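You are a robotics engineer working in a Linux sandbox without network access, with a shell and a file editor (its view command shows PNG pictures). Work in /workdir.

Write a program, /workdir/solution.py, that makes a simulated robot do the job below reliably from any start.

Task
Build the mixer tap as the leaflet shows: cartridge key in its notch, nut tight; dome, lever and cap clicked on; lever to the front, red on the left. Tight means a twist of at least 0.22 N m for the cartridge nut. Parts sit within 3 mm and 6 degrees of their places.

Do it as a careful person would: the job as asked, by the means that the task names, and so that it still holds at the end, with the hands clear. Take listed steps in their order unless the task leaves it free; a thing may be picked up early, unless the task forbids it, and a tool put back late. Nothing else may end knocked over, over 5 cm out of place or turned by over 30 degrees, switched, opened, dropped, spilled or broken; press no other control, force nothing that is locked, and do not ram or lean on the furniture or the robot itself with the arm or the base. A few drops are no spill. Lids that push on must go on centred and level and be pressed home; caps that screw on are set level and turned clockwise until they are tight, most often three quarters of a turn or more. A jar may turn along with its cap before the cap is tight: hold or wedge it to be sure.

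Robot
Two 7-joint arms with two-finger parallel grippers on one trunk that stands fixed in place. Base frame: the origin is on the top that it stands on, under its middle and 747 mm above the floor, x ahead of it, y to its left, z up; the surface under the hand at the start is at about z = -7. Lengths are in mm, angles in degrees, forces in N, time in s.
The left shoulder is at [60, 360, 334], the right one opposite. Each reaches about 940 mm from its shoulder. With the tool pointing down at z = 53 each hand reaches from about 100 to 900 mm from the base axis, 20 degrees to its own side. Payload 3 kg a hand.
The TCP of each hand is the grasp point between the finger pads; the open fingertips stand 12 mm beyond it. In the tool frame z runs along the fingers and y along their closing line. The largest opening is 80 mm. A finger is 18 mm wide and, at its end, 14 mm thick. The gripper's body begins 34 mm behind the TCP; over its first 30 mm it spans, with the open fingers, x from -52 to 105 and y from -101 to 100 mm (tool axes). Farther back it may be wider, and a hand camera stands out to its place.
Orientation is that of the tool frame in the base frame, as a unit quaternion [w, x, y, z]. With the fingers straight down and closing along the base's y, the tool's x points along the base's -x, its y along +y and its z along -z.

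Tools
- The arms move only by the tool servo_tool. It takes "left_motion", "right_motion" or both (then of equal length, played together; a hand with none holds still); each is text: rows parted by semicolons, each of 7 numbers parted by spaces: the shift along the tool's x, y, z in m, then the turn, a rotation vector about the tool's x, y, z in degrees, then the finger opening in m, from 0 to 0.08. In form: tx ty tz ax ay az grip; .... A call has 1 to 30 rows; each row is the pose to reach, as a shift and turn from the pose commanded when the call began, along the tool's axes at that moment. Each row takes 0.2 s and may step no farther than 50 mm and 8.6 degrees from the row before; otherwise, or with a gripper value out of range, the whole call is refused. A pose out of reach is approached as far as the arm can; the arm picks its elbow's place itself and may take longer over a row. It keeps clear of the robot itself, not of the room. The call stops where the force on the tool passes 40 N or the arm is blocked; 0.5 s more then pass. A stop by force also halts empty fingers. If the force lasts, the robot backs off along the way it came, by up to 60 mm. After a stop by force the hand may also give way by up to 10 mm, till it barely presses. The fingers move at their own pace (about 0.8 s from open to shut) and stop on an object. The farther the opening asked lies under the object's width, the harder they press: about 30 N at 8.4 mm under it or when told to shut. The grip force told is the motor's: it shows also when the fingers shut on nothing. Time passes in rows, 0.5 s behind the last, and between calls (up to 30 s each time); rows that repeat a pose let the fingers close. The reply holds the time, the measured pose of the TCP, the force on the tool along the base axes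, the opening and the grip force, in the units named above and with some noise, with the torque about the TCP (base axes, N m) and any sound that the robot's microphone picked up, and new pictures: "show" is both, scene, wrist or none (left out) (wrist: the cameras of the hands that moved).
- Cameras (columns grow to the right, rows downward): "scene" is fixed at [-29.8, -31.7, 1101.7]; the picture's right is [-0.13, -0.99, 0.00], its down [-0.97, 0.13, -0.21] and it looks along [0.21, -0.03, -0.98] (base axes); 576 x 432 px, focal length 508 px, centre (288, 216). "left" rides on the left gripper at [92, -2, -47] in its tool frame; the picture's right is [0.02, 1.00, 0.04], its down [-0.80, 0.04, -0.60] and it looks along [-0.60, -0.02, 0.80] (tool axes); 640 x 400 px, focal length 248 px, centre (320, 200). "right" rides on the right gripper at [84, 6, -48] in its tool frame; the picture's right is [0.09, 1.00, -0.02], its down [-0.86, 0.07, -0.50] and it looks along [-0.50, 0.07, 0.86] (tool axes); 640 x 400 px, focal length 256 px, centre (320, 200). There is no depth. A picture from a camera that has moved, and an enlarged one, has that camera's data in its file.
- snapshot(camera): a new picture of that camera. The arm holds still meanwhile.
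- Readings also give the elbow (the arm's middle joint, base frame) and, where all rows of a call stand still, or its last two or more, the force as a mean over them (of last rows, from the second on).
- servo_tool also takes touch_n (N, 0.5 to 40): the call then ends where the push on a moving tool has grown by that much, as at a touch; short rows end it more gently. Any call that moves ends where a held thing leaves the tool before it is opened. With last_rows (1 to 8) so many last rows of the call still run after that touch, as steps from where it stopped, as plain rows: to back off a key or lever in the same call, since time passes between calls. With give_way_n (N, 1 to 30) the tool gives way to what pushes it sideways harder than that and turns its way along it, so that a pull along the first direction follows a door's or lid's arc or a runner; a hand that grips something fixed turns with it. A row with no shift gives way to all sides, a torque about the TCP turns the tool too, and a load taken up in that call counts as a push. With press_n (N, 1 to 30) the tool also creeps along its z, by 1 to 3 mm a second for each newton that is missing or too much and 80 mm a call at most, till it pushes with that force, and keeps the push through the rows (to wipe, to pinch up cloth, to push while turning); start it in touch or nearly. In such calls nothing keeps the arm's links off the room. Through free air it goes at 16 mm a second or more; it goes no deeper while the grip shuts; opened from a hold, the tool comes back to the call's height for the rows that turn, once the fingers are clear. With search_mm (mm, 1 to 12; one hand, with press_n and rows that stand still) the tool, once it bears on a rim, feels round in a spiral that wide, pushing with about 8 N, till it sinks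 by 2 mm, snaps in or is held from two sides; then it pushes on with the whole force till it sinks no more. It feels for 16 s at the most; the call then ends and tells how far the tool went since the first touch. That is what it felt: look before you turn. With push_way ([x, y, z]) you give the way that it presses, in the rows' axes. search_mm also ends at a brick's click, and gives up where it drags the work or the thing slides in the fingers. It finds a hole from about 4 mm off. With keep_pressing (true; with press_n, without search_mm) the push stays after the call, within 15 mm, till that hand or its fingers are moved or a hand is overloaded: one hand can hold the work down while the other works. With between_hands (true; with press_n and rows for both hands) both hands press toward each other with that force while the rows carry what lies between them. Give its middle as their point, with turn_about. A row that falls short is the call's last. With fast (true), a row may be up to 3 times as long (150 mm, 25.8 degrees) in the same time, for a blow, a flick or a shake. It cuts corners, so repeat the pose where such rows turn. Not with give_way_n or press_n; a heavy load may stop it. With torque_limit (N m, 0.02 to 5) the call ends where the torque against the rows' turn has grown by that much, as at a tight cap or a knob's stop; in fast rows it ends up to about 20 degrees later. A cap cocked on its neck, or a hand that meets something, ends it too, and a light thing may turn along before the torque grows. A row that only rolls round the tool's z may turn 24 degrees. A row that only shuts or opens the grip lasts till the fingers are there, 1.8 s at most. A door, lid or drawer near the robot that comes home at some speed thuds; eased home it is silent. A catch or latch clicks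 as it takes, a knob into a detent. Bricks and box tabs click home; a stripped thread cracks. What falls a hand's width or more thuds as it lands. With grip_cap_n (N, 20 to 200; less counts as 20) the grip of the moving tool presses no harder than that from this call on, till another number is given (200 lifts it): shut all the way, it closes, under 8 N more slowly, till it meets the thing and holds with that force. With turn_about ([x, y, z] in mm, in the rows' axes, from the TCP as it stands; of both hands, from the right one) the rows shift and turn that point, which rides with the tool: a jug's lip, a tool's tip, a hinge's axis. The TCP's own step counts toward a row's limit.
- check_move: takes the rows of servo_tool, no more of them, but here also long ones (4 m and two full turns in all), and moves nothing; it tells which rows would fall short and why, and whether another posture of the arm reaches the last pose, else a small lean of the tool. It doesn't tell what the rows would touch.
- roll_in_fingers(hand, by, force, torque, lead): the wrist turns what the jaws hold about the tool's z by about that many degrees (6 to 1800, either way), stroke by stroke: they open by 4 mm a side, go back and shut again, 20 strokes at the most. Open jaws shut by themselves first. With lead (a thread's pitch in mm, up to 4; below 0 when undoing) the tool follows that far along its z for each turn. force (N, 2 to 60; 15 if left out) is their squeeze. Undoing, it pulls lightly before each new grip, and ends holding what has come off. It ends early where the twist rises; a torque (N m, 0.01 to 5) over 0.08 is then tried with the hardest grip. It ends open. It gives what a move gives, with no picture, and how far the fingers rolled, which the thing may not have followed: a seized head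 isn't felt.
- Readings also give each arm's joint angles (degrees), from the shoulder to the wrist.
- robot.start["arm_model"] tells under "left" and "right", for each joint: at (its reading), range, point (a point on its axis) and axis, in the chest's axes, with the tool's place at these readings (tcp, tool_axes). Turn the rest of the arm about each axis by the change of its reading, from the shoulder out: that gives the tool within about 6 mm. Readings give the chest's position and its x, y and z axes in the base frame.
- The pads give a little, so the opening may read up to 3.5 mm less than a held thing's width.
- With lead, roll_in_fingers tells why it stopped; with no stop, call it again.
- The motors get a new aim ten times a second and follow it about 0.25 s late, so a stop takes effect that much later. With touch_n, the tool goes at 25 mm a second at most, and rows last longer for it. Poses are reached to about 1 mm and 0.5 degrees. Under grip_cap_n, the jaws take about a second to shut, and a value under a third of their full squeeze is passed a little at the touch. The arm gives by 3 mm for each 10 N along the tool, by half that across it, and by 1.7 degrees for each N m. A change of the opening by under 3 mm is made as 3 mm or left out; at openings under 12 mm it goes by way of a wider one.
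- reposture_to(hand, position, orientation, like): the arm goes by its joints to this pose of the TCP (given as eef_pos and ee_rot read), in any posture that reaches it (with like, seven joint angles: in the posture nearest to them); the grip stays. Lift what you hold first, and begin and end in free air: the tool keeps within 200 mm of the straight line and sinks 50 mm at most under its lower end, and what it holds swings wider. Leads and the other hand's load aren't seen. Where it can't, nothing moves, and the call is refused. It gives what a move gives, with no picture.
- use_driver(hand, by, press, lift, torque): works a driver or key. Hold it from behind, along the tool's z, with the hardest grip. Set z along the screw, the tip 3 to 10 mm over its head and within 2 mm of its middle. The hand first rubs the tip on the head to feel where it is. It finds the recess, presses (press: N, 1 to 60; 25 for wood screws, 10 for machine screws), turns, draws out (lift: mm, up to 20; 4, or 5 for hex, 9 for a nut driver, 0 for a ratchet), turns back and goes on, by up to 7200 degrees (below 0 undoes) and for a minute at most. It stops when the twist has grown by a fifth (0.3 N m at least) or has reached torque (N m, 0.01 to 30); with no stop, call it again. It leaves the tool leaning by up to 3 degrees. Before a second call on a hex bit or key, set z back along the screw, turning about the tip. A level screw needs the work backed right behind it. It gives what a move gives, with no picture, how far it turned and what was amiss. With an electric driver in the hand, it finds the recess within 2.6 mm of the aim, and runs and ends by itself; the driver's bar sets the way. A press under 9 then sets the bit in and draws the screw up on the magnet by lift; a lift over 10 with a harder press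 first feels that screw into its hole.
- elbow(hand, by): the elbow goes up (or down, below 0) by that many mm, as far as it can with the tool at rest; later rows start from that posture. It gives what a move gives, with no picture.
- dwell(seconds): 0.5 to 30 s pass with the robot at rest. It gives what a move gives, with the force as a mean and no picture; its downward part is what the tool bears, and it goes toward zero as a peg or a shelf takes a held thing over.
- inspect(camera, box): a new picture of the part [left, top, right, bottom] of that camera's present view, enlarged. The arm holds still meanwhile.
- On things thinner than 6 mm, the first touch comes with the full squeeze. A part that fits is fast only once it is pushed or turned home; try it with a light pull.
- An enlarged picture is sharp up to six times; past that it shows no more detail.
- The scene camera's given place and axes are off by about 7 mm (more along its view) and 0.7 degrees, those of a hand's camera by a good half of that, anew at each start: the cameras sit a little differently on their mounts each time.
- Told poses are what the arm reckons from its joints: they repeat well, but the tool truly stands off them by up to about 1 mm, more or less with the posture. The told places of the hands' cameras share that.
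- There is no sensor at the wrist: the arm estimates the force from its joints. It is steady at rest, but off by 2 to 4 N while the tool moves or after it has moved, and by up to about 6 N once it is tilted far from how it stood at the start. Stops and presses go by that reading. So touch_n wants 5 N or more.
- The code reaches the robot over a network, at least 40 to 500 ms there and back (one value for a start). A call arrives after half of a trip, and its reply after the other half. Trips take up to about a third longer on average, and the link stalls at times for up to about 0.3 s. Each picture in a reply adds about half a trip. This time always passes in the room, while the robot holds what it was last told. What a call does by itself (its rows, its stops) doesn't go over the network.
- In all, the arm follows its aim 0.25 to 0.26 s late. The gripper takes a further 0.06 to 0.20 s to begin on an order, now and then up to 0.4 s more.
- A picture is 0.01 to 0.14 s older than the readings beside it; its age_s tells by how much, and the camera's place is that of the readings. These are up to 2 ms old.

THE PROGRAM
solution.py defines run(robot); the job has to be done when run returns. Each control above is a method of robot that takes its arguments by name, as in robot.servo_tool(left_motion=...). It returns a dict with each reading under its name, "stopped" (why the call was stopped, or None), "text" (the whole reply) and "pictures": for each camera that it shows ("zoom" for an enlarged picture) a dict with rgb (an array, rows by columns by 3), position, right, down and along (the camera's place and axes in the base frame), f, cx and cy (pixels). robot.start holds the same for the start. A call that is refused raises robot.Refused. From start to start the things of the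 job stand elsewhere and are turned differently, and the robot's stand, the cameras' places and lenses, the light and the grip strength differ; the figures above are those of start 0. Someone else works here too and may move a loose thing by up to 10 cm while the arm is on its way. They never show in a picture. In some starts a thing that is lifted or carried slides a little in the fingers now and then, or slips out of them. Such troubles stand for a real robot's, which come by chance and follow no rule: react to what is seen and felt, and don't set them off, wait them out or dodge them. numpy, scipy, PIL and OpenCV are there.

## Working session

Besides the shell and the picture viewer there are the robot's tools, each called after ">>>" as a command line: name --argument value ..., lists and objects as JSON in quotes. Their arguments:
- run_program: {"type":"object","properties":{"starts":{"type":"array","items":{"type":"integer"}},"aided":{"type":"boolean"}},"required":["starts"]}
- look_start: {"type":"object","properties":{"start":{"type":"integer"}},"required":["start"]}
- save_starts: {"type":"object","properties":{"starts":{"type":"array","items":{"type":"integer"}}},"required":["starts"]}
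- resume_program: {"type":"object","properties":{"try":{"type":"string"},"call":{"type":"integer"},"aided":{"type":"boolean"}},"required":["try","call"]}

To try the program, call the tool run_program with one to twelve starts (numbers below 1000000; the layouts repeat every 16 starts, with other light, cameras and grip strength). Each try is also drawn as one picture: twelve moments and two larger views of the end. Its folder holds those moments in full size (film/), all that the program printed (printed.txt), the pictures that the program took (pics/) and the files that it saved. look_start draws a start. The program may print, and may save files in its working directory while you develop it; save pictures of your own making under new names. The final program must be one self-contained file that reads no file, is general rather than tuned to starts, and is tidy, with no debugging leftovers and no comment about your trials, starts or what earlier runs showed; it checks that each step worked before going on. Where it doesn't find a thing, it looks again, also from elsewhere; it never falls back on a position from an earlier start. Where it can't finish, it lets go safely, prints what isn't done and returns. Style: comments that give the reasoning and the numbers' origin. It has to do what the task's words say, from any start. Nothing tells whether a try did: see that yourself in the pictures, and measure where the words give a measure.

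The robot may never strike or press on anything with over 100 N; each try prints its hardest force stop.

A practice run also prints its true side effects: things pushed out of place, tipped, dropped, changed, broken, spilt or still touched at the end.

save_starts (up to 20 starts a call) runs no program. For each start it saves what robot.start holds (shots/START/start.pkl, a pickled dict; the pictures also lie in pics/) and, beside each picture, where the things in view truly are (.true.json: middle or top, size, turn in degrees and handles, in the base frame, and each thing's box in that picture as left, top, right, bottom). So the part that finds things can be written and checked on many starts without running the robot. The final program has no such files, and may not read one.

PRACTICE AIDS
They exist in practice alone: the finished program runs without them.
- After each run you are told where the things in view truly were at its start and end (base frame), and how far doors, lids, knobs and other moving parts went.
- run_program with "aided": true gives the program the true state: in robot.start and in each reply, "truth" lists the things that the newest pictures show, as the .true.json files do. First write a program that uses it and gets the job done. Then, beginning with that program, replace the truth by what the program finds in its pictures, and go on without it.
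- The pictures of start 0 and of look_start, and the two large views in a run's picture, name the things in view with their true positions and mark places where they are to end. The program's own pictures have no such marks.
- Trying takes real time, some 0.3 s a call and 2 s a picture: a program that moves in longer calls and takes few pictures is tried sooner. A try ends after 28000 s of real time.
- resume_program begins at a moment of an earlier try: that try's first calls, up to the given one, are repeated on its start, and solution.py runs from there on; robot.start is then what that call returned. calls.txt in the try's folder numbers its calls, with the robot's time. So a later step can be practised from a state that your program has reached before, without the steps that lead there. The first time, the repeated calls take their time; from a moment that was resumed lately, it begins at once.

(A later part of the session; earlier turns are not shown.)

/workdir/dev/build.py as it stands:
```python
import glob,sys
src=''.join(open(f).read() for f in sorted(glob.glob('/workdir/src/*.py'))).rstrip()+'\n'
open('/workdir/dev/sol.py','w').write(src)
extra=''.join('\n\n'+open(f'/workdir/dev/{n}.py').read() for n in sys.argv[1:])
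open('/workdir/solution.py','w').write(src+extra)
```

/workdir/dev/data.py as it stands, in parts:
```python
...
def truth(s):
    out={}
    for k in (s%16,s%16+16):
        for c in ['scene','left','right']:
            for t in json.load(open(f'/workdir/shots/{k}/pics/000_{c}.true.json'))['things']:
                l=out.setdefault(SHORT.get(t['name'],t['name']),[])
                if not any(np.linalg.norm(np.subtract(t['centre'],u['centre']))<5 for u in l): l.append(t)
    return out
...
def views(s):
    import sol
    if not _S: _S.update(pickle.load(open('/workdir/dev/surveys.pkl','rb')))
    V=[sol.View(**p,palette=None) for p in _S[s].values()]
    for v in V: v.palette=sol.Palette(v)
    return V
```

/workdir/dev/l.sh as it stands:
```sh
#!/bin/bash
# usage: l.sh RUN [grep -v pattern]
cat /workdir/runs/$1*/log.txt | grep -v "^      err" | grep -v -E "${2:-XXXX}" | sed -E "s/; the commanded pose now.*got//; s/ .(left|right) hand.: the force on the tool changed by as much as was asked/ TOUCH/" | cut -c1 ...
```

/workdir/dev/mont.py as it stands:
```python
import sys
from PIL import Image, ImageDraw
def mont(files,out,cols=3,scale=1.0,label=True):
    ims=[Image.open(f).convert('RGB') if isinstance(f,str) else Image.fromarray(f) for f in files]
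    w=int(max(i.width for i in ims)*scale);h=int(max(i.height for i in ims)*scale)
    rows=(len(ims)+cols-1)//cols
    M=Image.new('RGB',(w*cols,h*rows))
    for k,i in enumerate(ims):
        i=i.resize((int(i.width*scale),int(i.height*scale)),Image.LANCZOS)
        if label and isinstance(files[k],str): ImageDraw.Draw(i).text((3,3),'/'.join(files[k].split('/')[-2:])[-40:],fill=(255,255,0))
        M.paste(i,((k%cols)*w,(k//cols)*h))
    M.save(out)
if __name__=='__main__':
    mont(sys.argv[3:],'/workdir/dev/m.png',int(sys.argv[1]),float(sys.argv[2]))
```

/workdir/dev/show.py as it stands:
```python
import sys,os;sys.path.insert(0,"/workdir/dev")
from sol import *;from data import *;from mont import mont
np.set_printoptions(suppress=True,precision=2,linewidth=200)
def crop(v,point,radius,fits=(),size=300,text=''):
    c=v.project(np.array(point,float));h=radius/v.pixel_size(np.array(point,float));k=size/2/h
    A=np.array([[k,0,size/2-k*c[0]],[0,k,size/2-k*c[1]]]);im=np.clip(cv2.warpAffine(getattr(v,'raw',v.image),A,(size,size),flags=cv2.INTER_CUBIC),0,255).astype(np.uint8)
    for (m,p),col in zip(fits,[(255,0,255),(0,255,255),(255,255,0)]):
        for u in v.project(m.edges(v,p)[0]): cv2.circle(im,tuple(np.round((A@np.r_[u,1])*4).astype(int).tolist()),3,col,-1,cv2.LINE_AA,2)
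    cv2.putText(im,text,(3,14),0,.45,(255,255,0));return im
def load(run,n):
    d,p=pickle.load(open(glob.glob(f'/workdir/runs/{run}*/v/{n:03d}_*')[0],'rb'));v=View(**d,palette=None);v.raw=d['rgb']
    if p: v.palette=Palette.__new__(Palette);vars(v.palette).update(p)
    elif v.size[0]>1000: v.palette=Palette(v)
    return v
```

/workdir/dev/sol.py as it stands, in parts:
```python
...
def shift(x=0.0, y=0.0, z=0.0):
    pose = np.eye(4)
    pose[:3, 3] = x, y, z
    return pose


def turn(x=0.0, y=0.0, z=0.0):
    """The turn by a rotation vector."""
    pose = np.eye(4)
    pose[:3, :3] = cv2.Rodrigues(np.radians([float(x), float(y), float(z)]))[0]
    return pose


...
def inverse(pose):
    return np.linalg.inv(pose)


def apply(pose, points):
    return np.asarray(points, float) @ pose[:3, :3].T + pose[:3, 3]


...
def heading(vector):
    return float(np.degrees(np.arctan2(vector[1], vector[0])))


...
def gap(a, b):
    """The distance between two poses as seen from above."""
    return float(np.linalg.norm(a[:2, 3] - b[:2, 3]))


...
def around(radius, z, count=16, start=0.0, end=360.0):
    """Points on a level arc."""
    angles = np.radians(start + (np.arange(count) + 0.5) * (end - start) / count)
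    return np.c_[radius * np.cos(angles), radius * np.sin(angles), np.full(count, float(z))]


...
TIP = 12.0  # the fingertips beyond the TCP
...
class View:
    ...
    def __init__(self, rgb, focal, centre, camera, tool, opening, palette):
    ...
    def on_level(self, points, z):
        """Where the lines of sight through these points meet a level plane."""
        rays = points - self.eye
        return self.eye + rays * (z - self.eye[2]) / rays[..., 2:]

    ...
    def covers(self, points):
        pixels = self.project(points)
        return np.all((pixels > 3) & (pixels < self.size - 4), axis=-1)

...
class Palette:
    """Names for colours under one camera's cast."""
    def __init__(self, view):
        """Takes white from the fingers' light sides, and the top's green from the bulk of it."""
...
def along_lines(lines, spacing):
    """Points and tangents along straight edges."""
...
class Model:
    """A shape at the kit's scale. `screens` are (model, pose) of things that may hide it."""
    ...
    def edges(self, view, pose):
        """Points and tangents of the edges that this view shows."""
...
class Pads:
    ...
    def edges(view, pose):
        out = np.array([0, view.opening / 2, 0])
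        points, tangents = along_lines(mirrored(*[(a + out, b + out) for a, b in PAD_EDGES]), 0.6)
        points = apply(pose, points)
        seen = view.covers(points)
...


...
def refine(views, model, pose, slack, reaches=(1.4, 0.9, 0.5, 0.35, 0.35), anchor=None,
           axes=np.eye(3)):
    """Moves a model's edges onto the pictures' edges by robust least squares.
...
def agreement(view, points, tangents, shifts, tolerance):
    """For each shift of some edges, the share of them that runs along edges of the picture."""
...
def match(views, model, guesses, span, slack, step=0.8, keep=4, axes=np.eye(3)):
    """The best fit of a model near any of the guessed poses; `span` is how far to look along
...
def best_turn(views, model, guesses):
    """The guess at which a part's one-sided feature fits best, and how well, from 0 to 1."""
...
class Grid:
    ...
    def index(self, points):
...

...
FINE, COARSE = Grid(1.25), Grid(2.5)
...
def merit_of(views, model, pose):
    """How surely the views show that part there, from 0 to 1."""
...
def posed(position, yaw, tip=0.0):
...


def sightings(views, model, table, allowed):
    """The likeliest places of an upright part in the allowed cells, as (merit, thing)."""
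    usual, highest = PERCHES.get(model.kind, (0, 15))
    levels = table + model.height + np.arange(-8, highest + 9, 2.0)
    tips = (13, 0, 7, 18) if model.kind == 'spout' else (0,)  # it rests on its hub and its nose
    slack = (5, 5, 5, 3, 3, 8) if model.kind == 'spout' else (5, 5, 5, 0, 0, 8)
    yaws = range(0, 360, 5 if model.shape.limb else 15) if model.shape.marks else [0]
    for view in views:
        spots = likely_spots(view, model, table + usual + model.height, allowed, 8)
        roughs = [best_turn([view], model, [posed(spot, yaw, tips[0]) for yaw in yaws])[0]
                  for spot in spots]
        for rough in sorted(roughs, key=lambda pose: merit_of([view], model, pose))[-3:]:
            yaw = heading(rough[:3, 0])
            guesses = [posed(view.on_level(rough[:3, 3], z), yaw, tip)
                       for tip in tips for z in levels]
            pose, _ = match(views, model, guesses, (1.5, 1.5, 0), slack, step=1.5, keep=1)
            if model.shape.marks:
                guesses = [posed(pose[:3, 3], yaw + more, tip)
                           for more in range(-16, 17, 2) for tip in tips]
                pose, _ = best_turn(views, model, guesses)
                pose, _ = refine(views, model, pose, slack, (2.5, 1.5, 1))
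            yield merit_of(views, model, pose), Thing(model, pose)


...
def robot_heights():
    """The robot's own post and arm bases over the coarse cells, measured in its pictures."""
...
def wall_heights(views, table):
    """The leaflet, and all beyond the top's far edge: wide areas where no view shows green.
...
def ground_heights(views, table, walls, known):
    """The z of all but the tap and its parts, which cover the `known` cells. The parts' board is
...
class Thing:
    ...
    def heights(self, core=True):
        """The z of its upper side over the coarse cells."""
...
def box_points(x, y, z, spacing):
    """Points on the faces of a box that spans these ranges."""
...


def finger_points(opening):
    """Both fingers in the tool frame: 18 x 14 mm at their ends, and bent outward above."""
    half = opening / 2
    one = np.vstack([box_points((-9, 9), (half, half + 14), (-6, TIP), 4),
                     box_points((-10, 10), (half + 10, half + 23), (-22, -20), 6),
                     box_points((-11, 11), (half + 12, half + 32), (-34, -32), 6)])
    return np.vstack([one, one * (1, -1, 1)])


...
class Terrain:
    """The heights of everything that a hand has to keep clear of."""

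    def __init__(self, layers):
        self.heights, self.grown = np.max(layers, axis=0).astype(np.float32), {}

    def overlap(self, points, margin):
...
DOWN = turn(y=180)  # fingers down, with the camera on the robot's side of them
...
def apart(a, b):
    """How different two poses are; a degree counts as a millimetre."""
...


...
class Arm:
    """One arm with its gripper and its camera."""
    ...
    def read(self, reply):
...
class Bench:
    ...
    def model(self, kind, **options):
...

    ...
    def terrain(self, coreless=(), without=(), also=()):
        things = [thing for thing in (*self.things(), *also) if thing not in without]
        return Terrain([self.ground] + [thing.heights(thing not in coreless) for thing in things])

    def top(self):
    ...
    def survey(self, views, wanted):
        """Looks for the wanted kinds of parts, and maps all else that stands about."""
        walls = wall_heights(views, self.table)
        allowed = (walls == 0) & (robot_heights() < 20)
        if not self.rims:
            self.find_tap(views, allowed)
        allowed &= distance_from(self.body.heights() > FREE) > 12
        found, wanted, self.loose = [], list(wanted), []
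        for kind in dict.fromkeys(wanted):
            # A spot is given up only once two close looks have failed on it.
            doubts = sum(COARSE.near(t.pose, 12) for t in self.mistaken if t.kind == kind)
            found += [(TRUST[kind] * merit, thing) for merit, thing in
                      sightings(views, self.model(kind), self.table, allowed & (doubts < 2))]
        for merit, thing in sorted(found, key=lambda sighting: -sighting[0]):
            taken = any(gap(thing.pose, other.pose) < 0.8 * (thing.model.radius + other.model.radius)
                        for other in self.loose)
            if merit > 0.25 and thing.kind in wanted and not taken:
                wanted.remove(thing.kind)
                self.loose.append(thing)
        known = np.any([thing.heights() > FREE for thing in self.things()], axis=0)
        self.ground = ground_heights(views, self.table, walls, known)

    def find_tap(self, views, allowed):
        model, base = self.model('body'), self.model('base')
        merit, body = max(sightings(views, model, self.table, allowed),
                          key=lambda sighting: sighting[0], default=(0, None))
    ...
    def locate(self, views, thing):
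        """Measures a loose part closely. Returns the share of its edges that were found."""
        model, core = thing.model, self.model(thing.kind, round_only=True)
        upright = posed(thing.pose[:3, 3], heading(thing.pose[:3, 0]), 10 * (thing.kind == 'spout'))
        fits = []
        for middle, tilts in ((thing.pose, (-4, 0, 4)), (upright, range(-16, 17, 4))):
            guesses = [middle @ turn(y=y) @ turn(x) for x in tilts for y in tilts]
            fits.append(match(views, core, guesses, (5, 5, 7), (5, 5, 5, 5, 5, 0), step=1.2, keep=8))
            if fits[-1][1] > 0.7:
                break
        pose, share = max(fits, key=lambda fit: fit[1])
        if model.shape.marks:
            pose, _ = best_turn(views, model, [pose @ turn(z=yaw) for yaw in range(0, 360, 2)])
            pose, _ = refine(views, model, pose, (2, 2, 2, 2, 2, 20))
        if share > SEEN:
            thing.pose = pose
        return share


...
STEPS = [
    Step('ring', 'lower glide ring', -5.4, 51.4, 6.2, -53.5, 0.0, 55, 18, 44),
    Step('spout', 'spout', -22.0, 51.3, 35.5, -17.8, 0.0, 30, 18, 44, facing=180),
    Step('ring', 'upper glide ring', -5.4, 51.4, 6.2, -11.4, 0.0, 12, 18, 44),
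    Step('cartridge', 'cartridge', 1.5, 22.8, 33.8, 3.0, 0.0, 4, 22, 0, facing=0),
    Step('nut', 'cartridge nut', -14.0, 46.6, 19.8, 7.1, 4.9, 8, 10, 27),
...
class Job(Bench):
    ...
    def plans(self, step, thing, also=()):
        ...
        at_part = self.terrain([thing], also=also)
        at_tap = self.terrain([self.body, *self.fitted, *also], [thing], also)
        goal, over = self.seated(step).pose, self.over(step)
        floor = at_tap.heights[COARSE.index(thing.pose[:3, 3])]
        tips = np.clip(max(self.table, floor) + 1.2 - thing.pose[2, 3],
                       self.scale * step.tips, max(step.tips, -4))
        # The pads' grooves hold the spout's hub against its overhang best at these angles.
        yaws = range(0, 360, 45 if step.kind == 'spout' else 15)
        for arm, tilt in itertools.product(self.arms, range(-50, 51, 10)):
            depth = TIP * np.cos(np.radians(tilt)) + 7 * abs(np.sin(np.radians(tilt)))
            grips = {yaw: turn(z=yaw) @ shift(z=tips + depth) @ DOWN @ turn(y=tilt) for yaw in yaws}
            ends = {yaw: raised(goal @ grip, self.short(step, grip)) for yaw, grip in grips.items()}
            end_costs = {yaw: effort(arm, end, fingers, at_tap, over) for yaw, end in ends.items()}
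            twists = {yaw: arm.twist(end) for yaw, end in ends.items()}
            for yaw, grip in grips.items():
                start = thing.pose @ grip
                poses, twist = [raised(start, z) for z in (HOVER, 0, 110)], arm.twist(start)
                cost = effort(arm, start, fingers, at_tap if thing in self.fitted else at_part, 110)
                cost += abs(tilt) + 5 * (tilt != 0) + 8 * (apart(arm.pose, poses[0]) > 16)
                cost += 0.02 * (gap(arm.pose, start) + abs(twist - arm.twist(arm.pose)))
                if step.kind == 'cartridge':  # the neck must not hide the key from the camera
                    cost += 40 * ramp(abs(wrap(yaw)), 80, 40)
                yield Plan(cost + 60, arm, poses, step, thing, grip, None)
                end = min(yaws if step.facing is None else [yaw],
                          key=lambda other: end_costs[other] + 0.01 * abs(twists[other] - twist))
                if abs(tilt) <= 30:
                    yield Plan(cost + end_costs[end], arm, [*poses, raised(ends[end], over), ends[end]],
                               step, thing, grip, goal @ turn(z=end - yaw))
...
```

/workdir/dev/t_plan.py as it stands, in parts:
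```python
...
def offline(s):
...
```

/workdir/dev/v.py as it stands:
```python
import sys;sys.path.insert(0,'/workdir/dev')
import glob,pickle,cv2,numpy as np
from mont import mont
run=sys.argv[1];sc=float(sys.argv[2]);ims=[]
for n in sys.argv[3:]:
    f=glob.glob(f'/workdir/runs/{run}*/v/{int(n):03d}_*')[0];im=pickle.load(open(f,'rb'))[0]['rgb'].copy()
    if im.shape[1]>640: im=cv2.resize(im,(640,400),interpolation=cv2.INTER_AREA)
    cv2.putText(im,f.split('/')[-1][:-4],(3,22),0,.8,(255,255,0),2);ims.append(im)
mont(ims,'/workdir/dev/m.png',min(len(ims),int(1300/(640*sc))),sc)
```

View /workdir/dev/m.png

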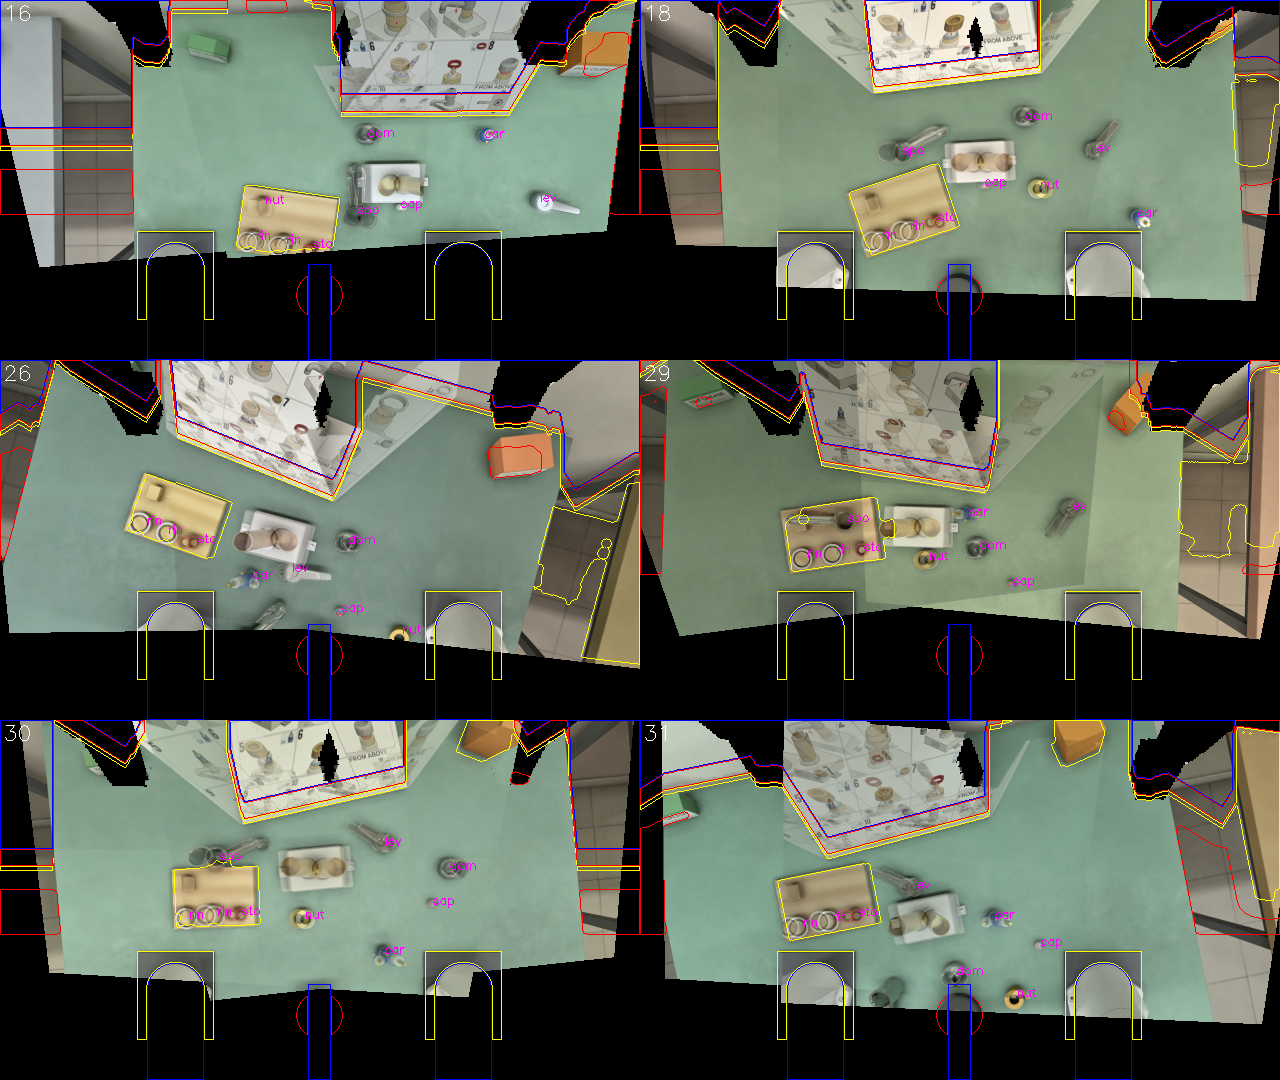

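```bash
cd /workdir && cat > /tmp/t.py <<'EOF'
import sys;sys.path.insert(0,'/workdir/dev')
from t_plan import *
for s,kinds in((16,['cap','stop']),(18,['cap']),(26,['ring','lever']),(29,['stop']),(30,['ring']),(31,['dome'])):
    j=offline(s);T=truth(s);print(s,'table %.1f scale %.3f'%(j.table,j.scale),'true table',T['cap'][0]['centre'][2]-6.5)
    for t in j.loose:
        if t.kind in kinds: print('  ',t.kind,t.pose[:3,3],'in base',apply(inverse(j.base.pose),t.pose[:3,3]),'true',[u['centre'] for u in T.get(t.kind,[])])
EOF
python3 /tmp/t.py
```

```text
16 table -4.8 scale 0.938 true table -7.5
   stop [121.61  16.39  10.5 ] in base [-169.04  194.86  -20.05] true [[122.0, 15.0, 15.0]]
   cap [ 223.31 -200.72    6.31] in base [-61.37 -19.35 -24.24] true [[223.0, -201.0, -1.0]]
18 table -8.5 scale 0.957 true table -8.5
   cap [277.63 -60.6    4.9 ] in base [-58.25  -4.51 -15.53] true [[278.0, -61.0, -2.0]]
26 table -2.5 scale 1.001 true table -3.5
   ring [330.88 435.53  25.58] in base [-60.15 329.67  -3.31] true [[331.0, 437.0, 18.0], [308.0, 371.0, 18.0]]
   ring [307.04 383.45  -3.29] in base [-68.63 273.03 -32.17] true [[331.0, 437.0, 18.0], [308.0, 371.0, 18.0]]
   lever [212.79  71.75  22.23] in base [-72.9  -52.59  -6.66] true [[209.0, 38.0, 13.0]]
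29 table -5.5 scale 0.963 true table -7.5
   stop [264.89 243.3   -1.99] in base [-68.42 143.56 -26.57] true [[268.0, 242.0, 15.0]]
30 table -3.1 scale 0.995 true table -2.5
   ring [253.11 260.23  20.25] in base [-75.2  265.79  -7.03] true [[247.0, 326.0, 18.0], [253.0, 259.0, 19.0]]
   ring [244.3  330.34   9.18] in base [-73.85 336.43 -18.11] true [[247.0, 326.0, 18.0], [253.0, 259.0, 19.0]]
31 table -2.5 scale 0.982 true table -3.5
   dome [106.13  10.57  22.95] in base [-149.59  -37.08   -3.43] true [[106.0, 11.0, 11.0]]
```

```bash
cd /workdir && cat > /tmp/t.py <<'EOF'
import sys;sys.path.insert(0,'/workdir/dev')
from t_plan import *
ims=[]
for s,kind,tp in((26,'ring',(308,371,21)),(29,'stop',(268,242,18.5)),(30,'ring',(247,326,21))):
    V=views(s);T=truth(s);sc=T['spout'][0]['size'][1]/158.8;M=Model(kind,sc)
    allowed=(wall_heights(V,-5)==0)&(robot_heights()<20)
    S=[(m,t) for m,t in sightings(V,M,-3,allowed) if gap(t.pose,shift(*tp))<25]
    for m,t in S: print(s,'%.2f'%m,t.pose[:3,3],[round(merit_of([v],M,t.pose),2) for v in V],[round(agreement(v,*M.edges(v,t.pose),np.zeros((1,3)),.3)[0],2) for v in V])
    p,_=refine(V,M,shift(*tp),(5,5,5,0,0,0),(2,1.5,1));print('  true',p[:3,3],merit_of(V,M,p),[round(merit_of([v],M,p),2) for v in V],[round(agreement(v,*M.edges(v,p),np.zeros((1,3)),.3)[0],2) for v in V])
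    ims+=[crop(v,tp,60,[(M,max(S,key=lambda x:x[0])[1].pose)],210) for v in V]
mont(ims,'/workdir/dev/m.png',6,1)
EOF
python3 /tmp/t.py
```

```text
26 0.44 [307.13 378.51   0.59] [0.44, 0.0] [np.float64(0.44), np.float64(0.45)]
  true [307.79 370.41  25.54] 0.7744739697564609 [0.77, 0.0] [np.float64(0.78), np.float64(0.0)]
29 0.58 [265.22 243.25   3.28] [0.58, 0.0] [np.float64(0.58), np.float64(0.29)]
  true [268.67 241.57  22.67] 0.6749948224291679 [0.67, 0.0] [np.float64(0.67), np.float64(0.0)]
30 0.66 [244.3  330.34   9.18] [0.66, 0.0] [np.float64(0.73), np.float64(0.39)]
  true [246.78 327.23  20.29] 0.6602619042615 [0.66, 0.0] [np.float64(0.75), np.float64(0.4)]
```

View /workdir/dev/m.png

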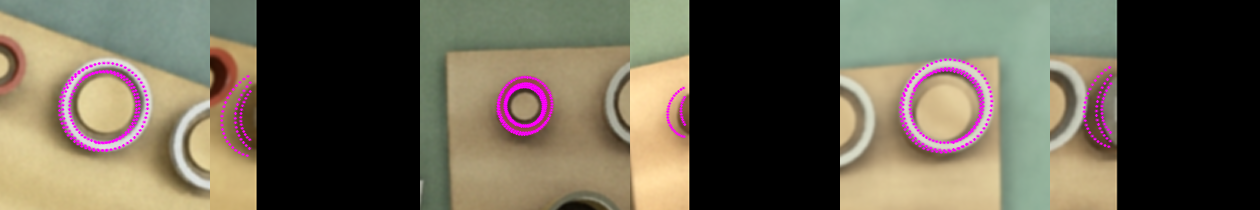

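```bash
cd /workdir && python3 - <<'EOF'
def sub(p,a,b):
    p='/workdir/src/'+p;s=open(p).read();assert s.count(a)==1,(p,a,s.count(a));open(p,'w').write(s.replace(a,b))
sub('4_survey.py',"""            yaw = heading(rough[:3, 0])
            guesses = [posed(view.on_level(rough[:3, 3], z), yaw, tip)
                       for tip in tips for z in levels]
            pose, _ = match(views, model, guesses, (1.5, 1.5, 0), slack, step=1.5, keep=1)
            if model.shape.marks:
                guesses = [posed(pose[:3, 3], yaw + more, tip)
                           for more in range(-16, 17, 2) for tip in tips]
                pose, _ = best_turn(views, model, guesses)
                pose, _ = refine(views, model, pose, slack, (2.5, 1.5, 1))
            yield merit_of(views, model, pose), Thing(model, pose)
""","""            yaw, rim = heading(rough[:3, 0]), apply(rough, around(model.radius, 0))
            seeing = [other for other in views if other is view or other.covers(rim).all()]
            guesses = [posed(view.on_level(rough[:3, 3], z), yaw, tip)
                       for tip in tips for z in levels]
            pose, _ = match(seeing, model, guesses, (1.5, 1.5, 0), slack, step=1.5, keep=1)
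            if model.shape.marks:
                guesses = [posed(pose[:3, 3], yaw + more, tip)
                           for more in range(-16, 17, 2) for tip in tips]
                pose, _ = best_turn(seeing, model, guesses)
                pose, _ = refine(seeing, model, pose, slack, (2.5, 1.5, 1))
            yield merit_of(seeing, model, pose), Thing(model, pose)
""")
sub('4_survey.py',"""    def __init__(self, layers):
        self.heights, self.grown = np.max(layers, axis=0).astype(np.float32), {}
""","""    def __init__(self, layers, floor):
        self.heights = np.max(layers, axis=0, initial=floor).astype(np.float32)
        self.grown = {}
""")
sub('4_survey.py',"""    one = np.vstack([box_points((-9, 9), (half, half + 14), (-6, TIP), 4),
""","""    one = np.vstack([box_points((-7, 7), (half, half + 14), (TIP - 1, TIP), 4),
                     box_points((-9, 9), (half, half + 14), (-6, TIP - 2), 4),
""")
sub('4_survey.py','''18 x 14 mm at their ends, and bent outward above.''','''18 x 14 mm at their rounded ends, bent outward above.''')
sub('6_bench.py',"""        return Terrain([self.ground] + [thing.heights(thing not in coreless) for thing in things])
""","""        layers = [self.ground] + [thing.heights(thing not in coreless) for thing in things]
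        return Terrain(layers, self.table - 3)  # fingertips may come right down to the top
""")
sub('6_bench.py',"""        self.ground = ground_heights(views, self.table, walls, known)
""","""        self.ground = ground_heights(views, self.table, walls, known)
        for thing in self.loose:  # a single view tells heights poorly
            floor = max(self.table, min(self.ground[COARSE.index(thing.pose[:3, 3])], self.table + 12))
            thing.pose[2, 3] = max(thing.pose[2, 3], floor + thing.model.height)
""")
sub('6_bench.py',"""        for middle, tilts in ((thing.pose, (-4, 0, 4)), (upright, range(-16, 17, 4))):
            guesses = [middle @ turn(y=y) @ turn(x) for x in tilts for y in tilts]
            fits.append(match(views, core, guesses, (5, 5, 7), (5, 5, 5, 5, 5, 0), step=1.2, keep=8))
""","""        for middle, tilts, span, step in ((thing.pose, (-4, 0, 4), (5, 5, 7), 1.2),
                                          (upright, [0], (16, 16, 22), 1.8),
                                          (upright, range(-16, 17, 4), (5, 5, 7), 1.2)):
            guesses = [middle @ turn(y=y) @ turn(x) for x in tilts for y in tilts]
            fits.append(match(views, core, guesses, span, (*span, 5, 5, 0), step, keep=8))
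""")
sub('7_job.py',"""        for arm, tilt in itertools.product(self.arms, range(-50, 51, 10)):
            depth = TIP * np.cos(np.radians(tilt)) + 7 * abs(np.sin(np.radians(tilt)))
            grips = {yaw: turn(z=yaw) @ shift(z=tips + depth) @ DOWN @ turn(y=tilt) for yaw in yaws}
""","""        for arm, tilt, aside in itertools.product(self.arms, range(-30, 61, 10), (0, -4, 4)):
            # The middle of the pads' lower half goes on the part's axis, or a little aside.
            tilted = DOWN @ turn(y=tilt) @ shift(z=-TIP / 2)
            tilted = shift(aside, 0, tips - apply(tilted, fingers)[:, 2].min()) @ tilted
            grips = {yaw: turn(z=yaw) @ tilted for yaw in yaws}
""")
sub('7_job.py',"""                cost += abs(tilt) + 5 * (tilt != 0) + 8 * (apart(arm.pose, poses[0]) > 16)
""","""                cost += abs(tilt) + 5 * (tilt != 0) + 6 * abs(aside)
                cost += 8 * (apart(arm.pose, poses[0]) > 16)
""")
EOF
cat > dev/sub.py <<'EOF'
def sub(p,a,b):
    import glob
    p=glob.glob('/workdir/src/'+p+'*')[0] if not p.startswith('dev/') else '/workdir/'+p
    s=open(p).read();assert s.count(a)==1,(p,a[:80],s.count(a));open(p,'w').write(s.replace(a,b))
EOF
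python3 dev/build.py; python3 -c "
import sys;sys.path.insert(0,'dev')
from sol import *
print(apply(DOWN@turn(y=35),(108,0,-34)))"
(OMP_NUM_THREADS=1 python3 dev/t_plan.py 16 17 18 19 20 21 22 23 > /tmp/a.txt 2>&1 &  OMP_NUM_THREADS=1 python3 dev/t_plan.py 24 25 26 27 28 29 30 31 > /tmp/b.txt 2>&1; wait); cat /tmp/a.txt /tmp/b.txt; python3 dev/build.py rec guard
```

```text
[-68.96682195   0.          89.79742463]
16 tap(284,-182) | rin r45 | spo l31 | rin r46 | car r54 | nut l42 | sto linf(inf)A | dom l19 | lev r141A | cap linf(57)A 15s
17 tap(351,-121) | rin r19 | spo l18 | rin r20 | car r14 | nut r19 | sto l14 | dom r18 | lev r10 | cap l94(19)A 18s
18 tap(335,-50) | rin r20 | spo l14 | rin r21 | car l97 | nut l20 | sto r18 | dom r12 | lev l24 | cap linf(74)A 18s
19 tap(337,-150) | rin r20 | spo l53 | rin r21 | car r19 | nut r11 | sto r47 | dom l20 | lev l29 | cap r19 17s
20 tap(362,57) | rin r17 | spo r32 | rin r18 | car l22 | nut r137(15) | sto r16 | dom r15 | lev r15 | cap linf(16)A 18s
21 tap(368,-103) | rin r20 | spo l13 | rin r21 | car r10 | nut l30(18) | sto r19 | dom l23 | lev l12 | cap r63(15) 18s
22 tap(339,17) | rin r17 | spo r46 | rin r31 | car r70(17) | nut linf(16)A | sto r16 | dom l26 | lev l22 | cap l25 18s
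23 tap(339,26) | rin r19 | spo l12 | rin r20 | car r89(67) | nut r19 | sto r17 | dom r30 | lev l24 | cap l21 17s
24 tap(332,-39) | rin r16 | spo l30 | rin r17 | car l23 | nut l19 | sto r16 | dom r62(17) | lev l29(15) | cap l21 19s
25 tap(324,22) | rin r16 | spo l14 | rin r16 | car r45(15) | nut l21 | sto r14 | dom r90(19) | lev l22 | cap l39(27) 18s
26 tap(296,102) | rin r25 spout MISSING | rin l37 | car r82(17) nut MISSING | sto r16 | dom r15 | lev linf(inf)A | cap l104(81) 14s
27 tap(307,63) | rin r16 | spo r14 | rin r43 | car l22 | nut l44 | sto r15 | dom r23(15) | lev l24 | cap r85(15) 17s
28 tap(323,22) | rin r21 | spo l12 | rin r22 | car l19 | nut r12 | sto r50 | dom l33 | lev l24 | cap l18 18s
29 tap(322,95) | rin r15 | spo r14 | rin r23 | car r12 | nut linf(27)A | sto r13 | dom r13 | lev l23 | cap l22 17s
30 tap(365,8) | rin r18 | spo l14 | rin r20 | car l21 | nut l136(15) | sto r17 | dom l22 | lev r10 | cap l22 17s
31 tap(246,77) | rin r42 | spo r48 | rin r17 | car r22 | nut l27 | sto r16 | dom linf(203)A | lev r50(32) | cap l26 16s
```

>>> run_program --starts '[2]'

```text
start 2: the program ran to its end; ended at 1033 s after 627 calls; force stops 0; side effects: none; picture: runs/031_start2/film.png
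truly, at the start (base frame, mm): glide ring middle [144.0, 197.0, 12.0], turned 117.0 degrees; swivel spout middle [380.0, 102.0, 14.0], turned 28.0 degrees; glide ring middle [168.0, 128.0, 12.0], turned 119.0 degrees; mixer cartridge middle [198.0, -442.0, 22.0], turned 63.0 degrees; heat stop ring middle [190.0, 58.0, 13.0], turned 44.0 degrees; cartridge nut middle [269.0, -197.0, 0.0], turned -160.0 degrees; dome cover middle [443.0, -161.0, 5.0], turned 159.0 degrees; mixer lever middle [387.0, -352.0, 8.0], turned 52.0 degrees; red and blue index cap middle [278.0, -61.0, -2.0], turned 20.0 degrees; leaflet middle [624.0, 17.0, 124.0], turned -83.0 degrees; tap grease carton middle [661.0, 508.0, 11.0], turned -129.0 degrees
truly, at the end (base frame, mm): glide ring middle [334.0, -50.0, 71.0], turned 91.0 degrees; swivel spout middle [283.0, -54.0, 61.0], turned -85.0 degrees; glide ring middle [335.0, -50.0, 30.0], turned 92.0 degrees; mixer cartridge middle [199.0, -438.0, 22.0], turned 64.0 degrees; heat stop ring middle [190.0, 58.0, 13.0], turned 44.0 degrees; cartridge nut middle [269.0, -197.0, 0.0], turned -160.0 degrees; dome cover middle [443.0, -161.0, 5.0], turned 159.0 degrees; mixer lever middle [387.0, -352.0, 8.0], turned 52.0 degrees; red and blue index cap middle [278.0, -61.0, -2.0], turned 20.0 degrees
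Trying again: the left hand was stopped: stopped in row 10 (left hand): the force on the tool changed by as much as was asked; the commanded pose now lies on the row's line, as far along as the tool got
Trying again: the left hand was stopped: stopped in row 10 (left hand): the force on the tool changed by as much as was asked; the commanded pose now lies on the row's line, as far along as the tool got
Trying again: no hand gets at the table
Trying again: no hand gets at the table
Trying again: no hand gets at the table
Trying again: no hand gets at the table
Trying again: no hand gets at the table
Trying again: no hand gets at the table
Trying again: no hand gets at the table
Giving up: no hand gets at the table
Not done: cartridge, cartridge nut, heat stop ring, dome, lever, red and blue cap
```

```bash
cd /workdir && W=150 dev/l.sh 031 "^ #|   view|FIND" | head -70; grep -n "TROUBLE" runs/031*/log.txt | head -3
```

```text
TAP 0.953 [334.48 -50.02  84.73 334.85 -50.01  84.73 334.45 -49.6   84.73] [334.6 -49.9 84.7|y3.5 l0.0] back 3.9 0.68
TAP 0.953 [334.94 -49.96  84.45 334.98 -50.03  84.45 334.93 -49.89  84.45] [335.0 -49.9 84.4|y3.0 l0.0] back 3.9 0.82
STATE 0 call 61
LOCATE ring v15 [170.0 128.0 14.4|y0.0 l0.0] -> [168.8 127.9 15.3|y0.0 l0.1] 0.98
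PLAN right 0 [168.8 127.9 22.1|y60.0 l0.1] rel [-0.0 -0.0 6.9|y60.0 l0.0] 
HOLD ring v16 [0.3 0.2 1. ] [ 0.1 -0.4  0. ] 0.82 w 47.7
HOLD ring v17 [ 0.4  0.  -0.2] [-0.   0.3 -0. ] 0.7 w 47.7
LOWER ring True [ 0.2 -0.2 -4.6] H -2.8 
LOWER ring True [ 0.4 -0.  -0.1] H -40.0 
GAUGE ring v18 [-0.3 -0.2 -0.1] l0.7 y-0.0 0.65
LOCATE cap v19 [280.6 -60.0 5.1|y-169.3 l0.0] -> [277.1 -60.4 4.5|y-159.0 l0.5] 0.88
PLAN left 55 [275.1 -60.6 11.1|y6.0 l19.5] rel [2.0 -0.5 6.5|y165.0 l20.0] 
TROUBLE the left hand was stopped: stopped in row 10 TOUCH
LOCATE cap v24 [278.3 -60.0 7.2|y-166.5 l0.0] -> [277.2 -60.4 4.4|y-159.2 l0.5] 0.88
PLAN left 55 [275.2 -60.6 11.0|y5.8 l19.5] rel [2.0 -0.5 6.5|y165.0 l20.0] 
TROUBLE the left hand was stopped: stopped in row 10 TOUCH
LOCATE cap v27 [280.5 -59.9 5.7|y-169.1 l0.0] -> [277.1 -60.4 4.5|y-159.2 l0.3] 0.87
PLAN left 55 [275.1 -60.6 11.1|y5.8 l19.7] rel [2.0 -0.5 6.5|y165.0 l20.0] 
TROUBLE the left hand was stopped: stopped in row 10 TOUCH
STATE 1 call 179
LOCATE spout v30 [359.2 143.8 29.0|y-61.6 l7.4] -> [356.9 144.9 31.2|y-61.9 l13.1] 0.74
PLAN left 0 [356.3 146.9 22.5|y-62.4 l13.1] rel [-0.0 0.0 -9.0|y0.0 l0.0] 
HOLD spout v31 [-0.1 -0.   0.9] [ 0.1 -0.6  0. ] 0.87 w 49.3
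HOLD spout v32 [-0. -0.  0.] [ 0.1 -0.1  0. ] 0.87 w 49.3
LOWER spout True [ 0.4 -0.2 -4.5] H 26.9 
LOWER spout True [ 0.5 -0.4 -0.5] H -18.0 
GAUGE spout v33 [-0.5 -0.1  0.7] l0.9 y0.0 0.8
STATE 2 call 227
REFUSED upper glide ring 15
LOCATE ring v34 [145.7 197.4 13.6|y0.0 l0.0] -> [144.3 196.9 14.8|y0.0 l0.4] 0.94
PLAN right 15 [144.1 195.9 22.7|y75.0 l10.3] rel [-0.3 -1.0 7.9|y75.0 l10.0] 
HOLD ring v35 [0.1 0.  0.4] [ 0.2 -0.1 -0.2] 0.75 w 48.0
HOLD ring v36 [ 0.   0.1 -0. ] [ 0.1  0.1 -0. ] 0.74 w 48.0
LOWER ring True [ 0.1  0.4 -3.9] H -2.1 
LOWER ring True [ 0.6  0.5 -0.9] H -12.3 
GAUGE ring v37 [-0.4 -0.1  0.2] l2.1 y-0.0 0.76
STATE 3 call 289
REFUSED cartridge 2
LOCATE cartridge v38 [199.1 -443.6 24.9|y153.3 l0.0] -> [199.4 -443.4 25.7|y152.7 l0.5] 0.85
PLAN right 123 [203.4 -445.6 40.4|y-27.3 l49.6] rel [-4.6 0.0 14.8|y-180.0 l50.0] ASIDE
HOLD cartridge v39 [-0.2 -0.8  1.2] [-0.3 -2.4 -1.1] 0.69 w 20.5
TROUBLE no hand gets at the table
REFUSED cartridge 3
LOCATE cartridge v42 [198.7 -441.6 25.7|y151.5 l0.0] -> [198.8 -442.8 26.0|y153.0 l0.6] 0.85
PLAN right 123 [202.7 -444.9 40.8|y-27.0 l49.5] rel [-4.6 0.0 14.8|y-180.0 l50.0] ASIDE
HOLD cartridge v43 [-0.3  0.5  0.7] [-0.1  0.2 -0.3] 0.7 w 20.5
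TROUBLE no hand gets at the table
REFUSED cartridge 5
LOCATE cartridge v46 [198.2 -444.0 24.9|y-106.9 l0.0] -> [198.4 -442.2 25.8|y153.0 l0.6] 0.88
REFUSED cartridge 1
LOCATE cartridge v47 [198.4 -442.2 25.8|y153.0 l0.6] -> [198.3 -442.1 25.8|y152.8 l0.6] 0.85
PLAN right 124 [202.2 -444.2 40.6|y-27.2 l49.6] rel [-4.6 0.0 14.8|y-180.0 l50.0] ASIDE
HOLD cartridge v48 [-0.3 -0.8  1.2] [-0.2 -2.7 -0.7] 0.69 w 20.5
TROUBLE no hand gets at the table
LOCATE cartridge v51 [195.2 -444.6 24.9|y153.3 l0.0] -> [195.9 -444.1 26.0|y153.4 l0.6] 0.86
PLAN right 124 [199.8 -446.2 40.8|y-26.6 l49.5] rel [-4.6 0.0 14.8|y-180.0 l50.0] ASIDE
HOLD cartridge v52 [-0.7 -0.3  1.7] [-0.1 -2.7 -0.4] 0.72 w 20.5
TROUBLE no hand gets at the table
REFUSED cartridge 1
LOCATE cartridge v55 [195.0 -441.0 27.9|y151.6 l0.0] -> [195.2 -443.8 25.8|y153.2 l0.5] 0.86
PLAN right 125 [199.2 -445.9 40.6|y-26.8 l49.6] rel [-4.6 0.0 14.8|y-180.0 l50.0] ASIDE
HOLD cartridge v56 [-0.3 -0.4  0.5] [-0.1 -0.  -0.6] 0.73 w 20.5
TROUBLE no hand gets at the table
LOCATE cartridge v59 [196.5 -441.3 27.2|y151.9 l0.0] -> [195.6 -443.2 26.1|y153.1 l0.5] 0.83
PLAN right 125 [199.5 -445.3 40.9|y-26.9 l49.6] rel [-4.6 0.0 14.8|y-180.0 l50.0] ASIDE
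HOLD cartridge v60 [-0.2 -0.5  0.5] [-0.1  0.  -0.6] 0.72 w 20.5
TROUBLE no hand gets at the table
REFUSED cartridge 3
LOCATE cartridge v63 [197.0 -441.6 24.9|y155.2 l0.0] -> [197.7 -441.1 25.8|y153.0 l0.6] 0.87
PLAN right 124 [201.6 -443.3 40.6|y-27.0 l49.5] rel [-4.6 0.0 14.8|y-180.0 l50.0] ASIDE
157:TROUBLE the left hand was stopped: stopped in row 10 (left hand): the force on the tool changed by as much as was asked; the commanded pose now lies on the row's line, as far along as the tool got
221:TROUBLE the left hand was stopped: stopped in row 10 (left hand): the force on the tool changed by as much as was asked; the commanded pose now lies on the row's line, as far along as the tool got
270:TROUBLE the left hand was stopped: stopped in row 10 (left hand): the force on the tool changed by as much as was asked; the commanded pose now lies on the row's line, as far along as the tool got
```

```bash
cd /workdir && sed -n 150,160p runs/031*/log.txt | cut -c1-200; ls runs/031*/film; python3 dev/v.py 031 0.66 19 38 39
```

```text
LOCATE cap v19 [280.6 -60.0 5.1|y-169.3 l0.0] -> [277.1 -60.4 4.5|y-159.0 l0.5] 0.88
 #97 check_move l 11   every row is in reach
PLAN left 55 [275.1 -60.6 11.1|y6.0 l19.5] rel [2.0 -0.5 6.5|y165.0 l20.0] 
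 #98 s l 3  [274.6,-59.2,71.6] w26.2 F[1,0,1] T[-0.05,0.16,-0.02] q[84,18,-22,144,-51,13,108] 
      err [0.07 0.3  0.03] [-0.14  0.06 -0.11]
 #99 s l 10 {'touch_n': 8} [274.9,-60.5,28.9] w26.2 F[-1,0,2] T[-0.1,0.14,-0.03] q[93,28,-28,141,-37,10,110] stopped in row 10 (left hand): the force on the tool changed by as much as was asked; the c
      err [-0.27 -0.02 -0.05] [-0.07 -0.02  0.18]
TROUBLE the left hand was stopped: stopped in row 10 (left hand): the force on the tool changed by as much as was asked; the commanded pose now lies on the row's line, as far along as the tool got
 #100 s l 3  [274.9,-60.4,29.0] w26.2 F[0,0,1] T[-0.09,0.14,-0.03] q[93,28,-28,141,-37,10,110] 
      err [-0.27  0.08  0.05] [-0.07 -0.02  0.18]
 #101 s l 6  [275.0,-60.4,73.5] w26.2 F[0,-1,1] T[0.1,0.21,-0.17] q[99,20,-34,144,-31,14,102] 
00_0s.png
01_25s.png
02_70s.png
03_109s.png
04_156s.png
05_249s.png
06_326s.png
07_450s.png
08_556s.png
09_686s.png
10_952s.png
11_1033s.png
```

View /workdir/runs/031_start2/film.png

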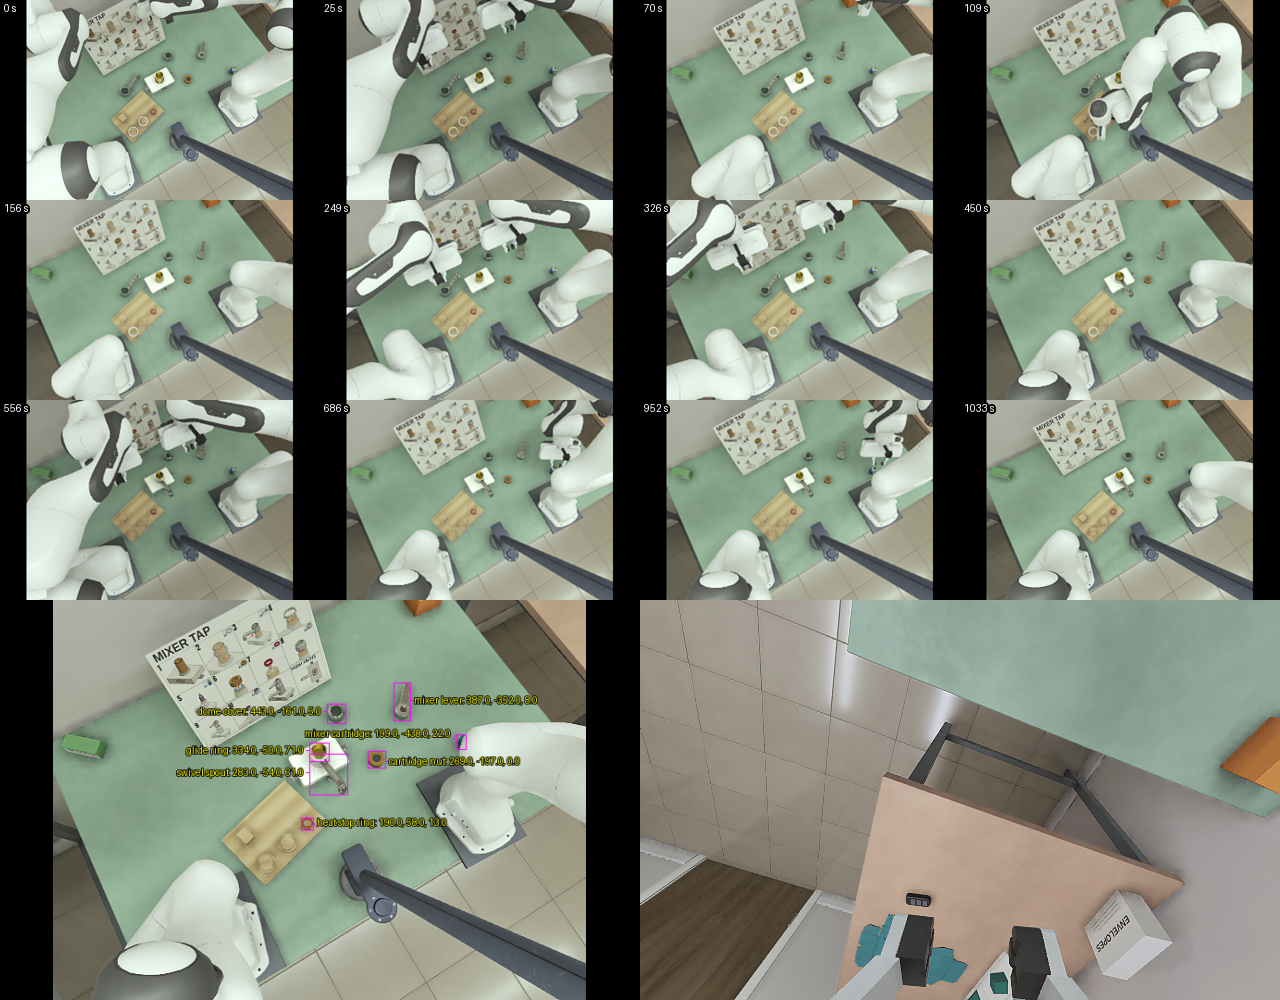

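```bash
cd /workdir && cat > dev/st.py <<'EOF'
import sys;sys.path.insert(0,'/workdir/dev')
from show import *
def state(run,name):
    st,arms,rims,loose,fitted,body,base,n=pickle.load(open(glob.glob(f'/workdir/runs/{run}*/state_{name}.pkl')[0],'rb'))
    job=Job.__new__(Job);vars(job).update(st,arms=[],mistaken=[],held=None,refused=[],to_do=STEPS[len(fitted):])
    for d in arms:
        a=Arm.__new__(Arm);vars(a).update(d);a.load=[];a.palette=Palette.__new__(Palette);vars(a.palette).update(d['palette']);job.arms.append(a)
    T=lambda t:Thing(job.model(t[0]),t[1])
    job.rims=dict(zip(job.arms,rims));job.loose=[T(t) for t in loose];job.fitted=[T(t) for t in fitted];job.body=T(body);job.base=T(base);return job
EOF
cat > /tmp/t.py <<'EOF'
from st import *
j=state('031',0);ims=[]
for n,r in((19,30),(9,90),(13,90),(7,110)):
    v=load('031',n);ims.append(crop(v,(285,-60,10) if n==19 else j.base.pose[:3,3],r,[(j.base.model,j.base.pose)],320))
mont(ims,'/workdir/dev/m.png',4,1)
for run in ['031','029_start0','029_start4','029_start6','029_start7','028']:
    j=state(run,0);V=[load(run,n) for n in (7,8)];out=[]
    for axis,sg,half in((0,1,46.5),(0,-1,46.5),(1,1,71.5),(1,-1,71.5)):
        a=np.array([0,0,-1.]);a[axis]=sg*half;b=a.copy();a[1-axis]=-38;b[1-axis]=38
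        p,t=along_lines([(a,b)],1);p=apply(j.base.pose,p);t=t@j.base.pose[:3,:3].T;d=np.arange(-6,6.1,.25)
        sc=sum(agreement(v,p,t,d[:,None]*sg*j.base.pose[:3,axis],.3) for v in V);out.append(half+d[sc.argmax()])
    print(run,'%.3f'%j.scale,np.array(out),np.array(out)/j.scale)
EOF
PYTHONPATH=dev python3 /tmp/t.py
```

```text
Traceback (most recent call last):
  File "/tmp/t.py", line 1, in <module>
    from st import *
  File "/workdir/dev/st.py", line 2, in <module>
    from show import *
  File "/workdir/dev/show.py", line 2, in <module>
    from sol import *;from data import *;from mont import mont
    ^^^^^^^^^^^^^^^^^
  File "/workdir/dev/sol.py", line 15, in <module>
    import cv2
ModuleNotFoundError: No module named 'cv2'
```

View /workdir/dev/m.png

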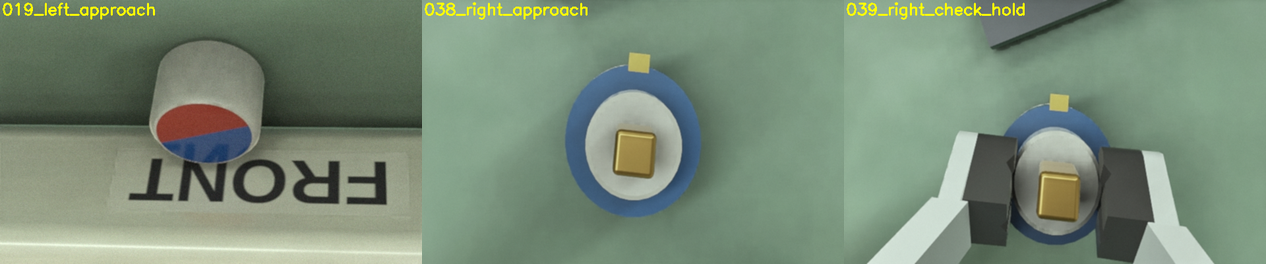

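```bash
cd /workdir && cat > dev/py <<'EOF'
#!/bin/bash
PYTHONPATH=$PYTHONPATH:/workdir/dev exec python3 "$@"
EOF
chmod +x dev/py; dev/py /tmp/t.py
```

```text
031 0.953 [47.5  46.5  69.   72.75] [49.83 48.78 72.39 76.32]
029_start0 0.941 [52.5  47.75 69.25 69.75] [55.79 50.74 73.59 74.12]
029_start4 0.945 [46.75 46.5  69.75 70.  ] [49.46 49.2  73.79 74.06]
029_start6 0.952 [46.5  47.75 70.   70.25] [48.86 50.17 73.55 73.81]
029_start7 0.988 [49.75 48.5  76.75 74.75] [50.35 49.08 77.67 75.65]
028 0.953 [46.75 47.   70.25 70.25] [49.04 49.3  73.69 73.69]
```

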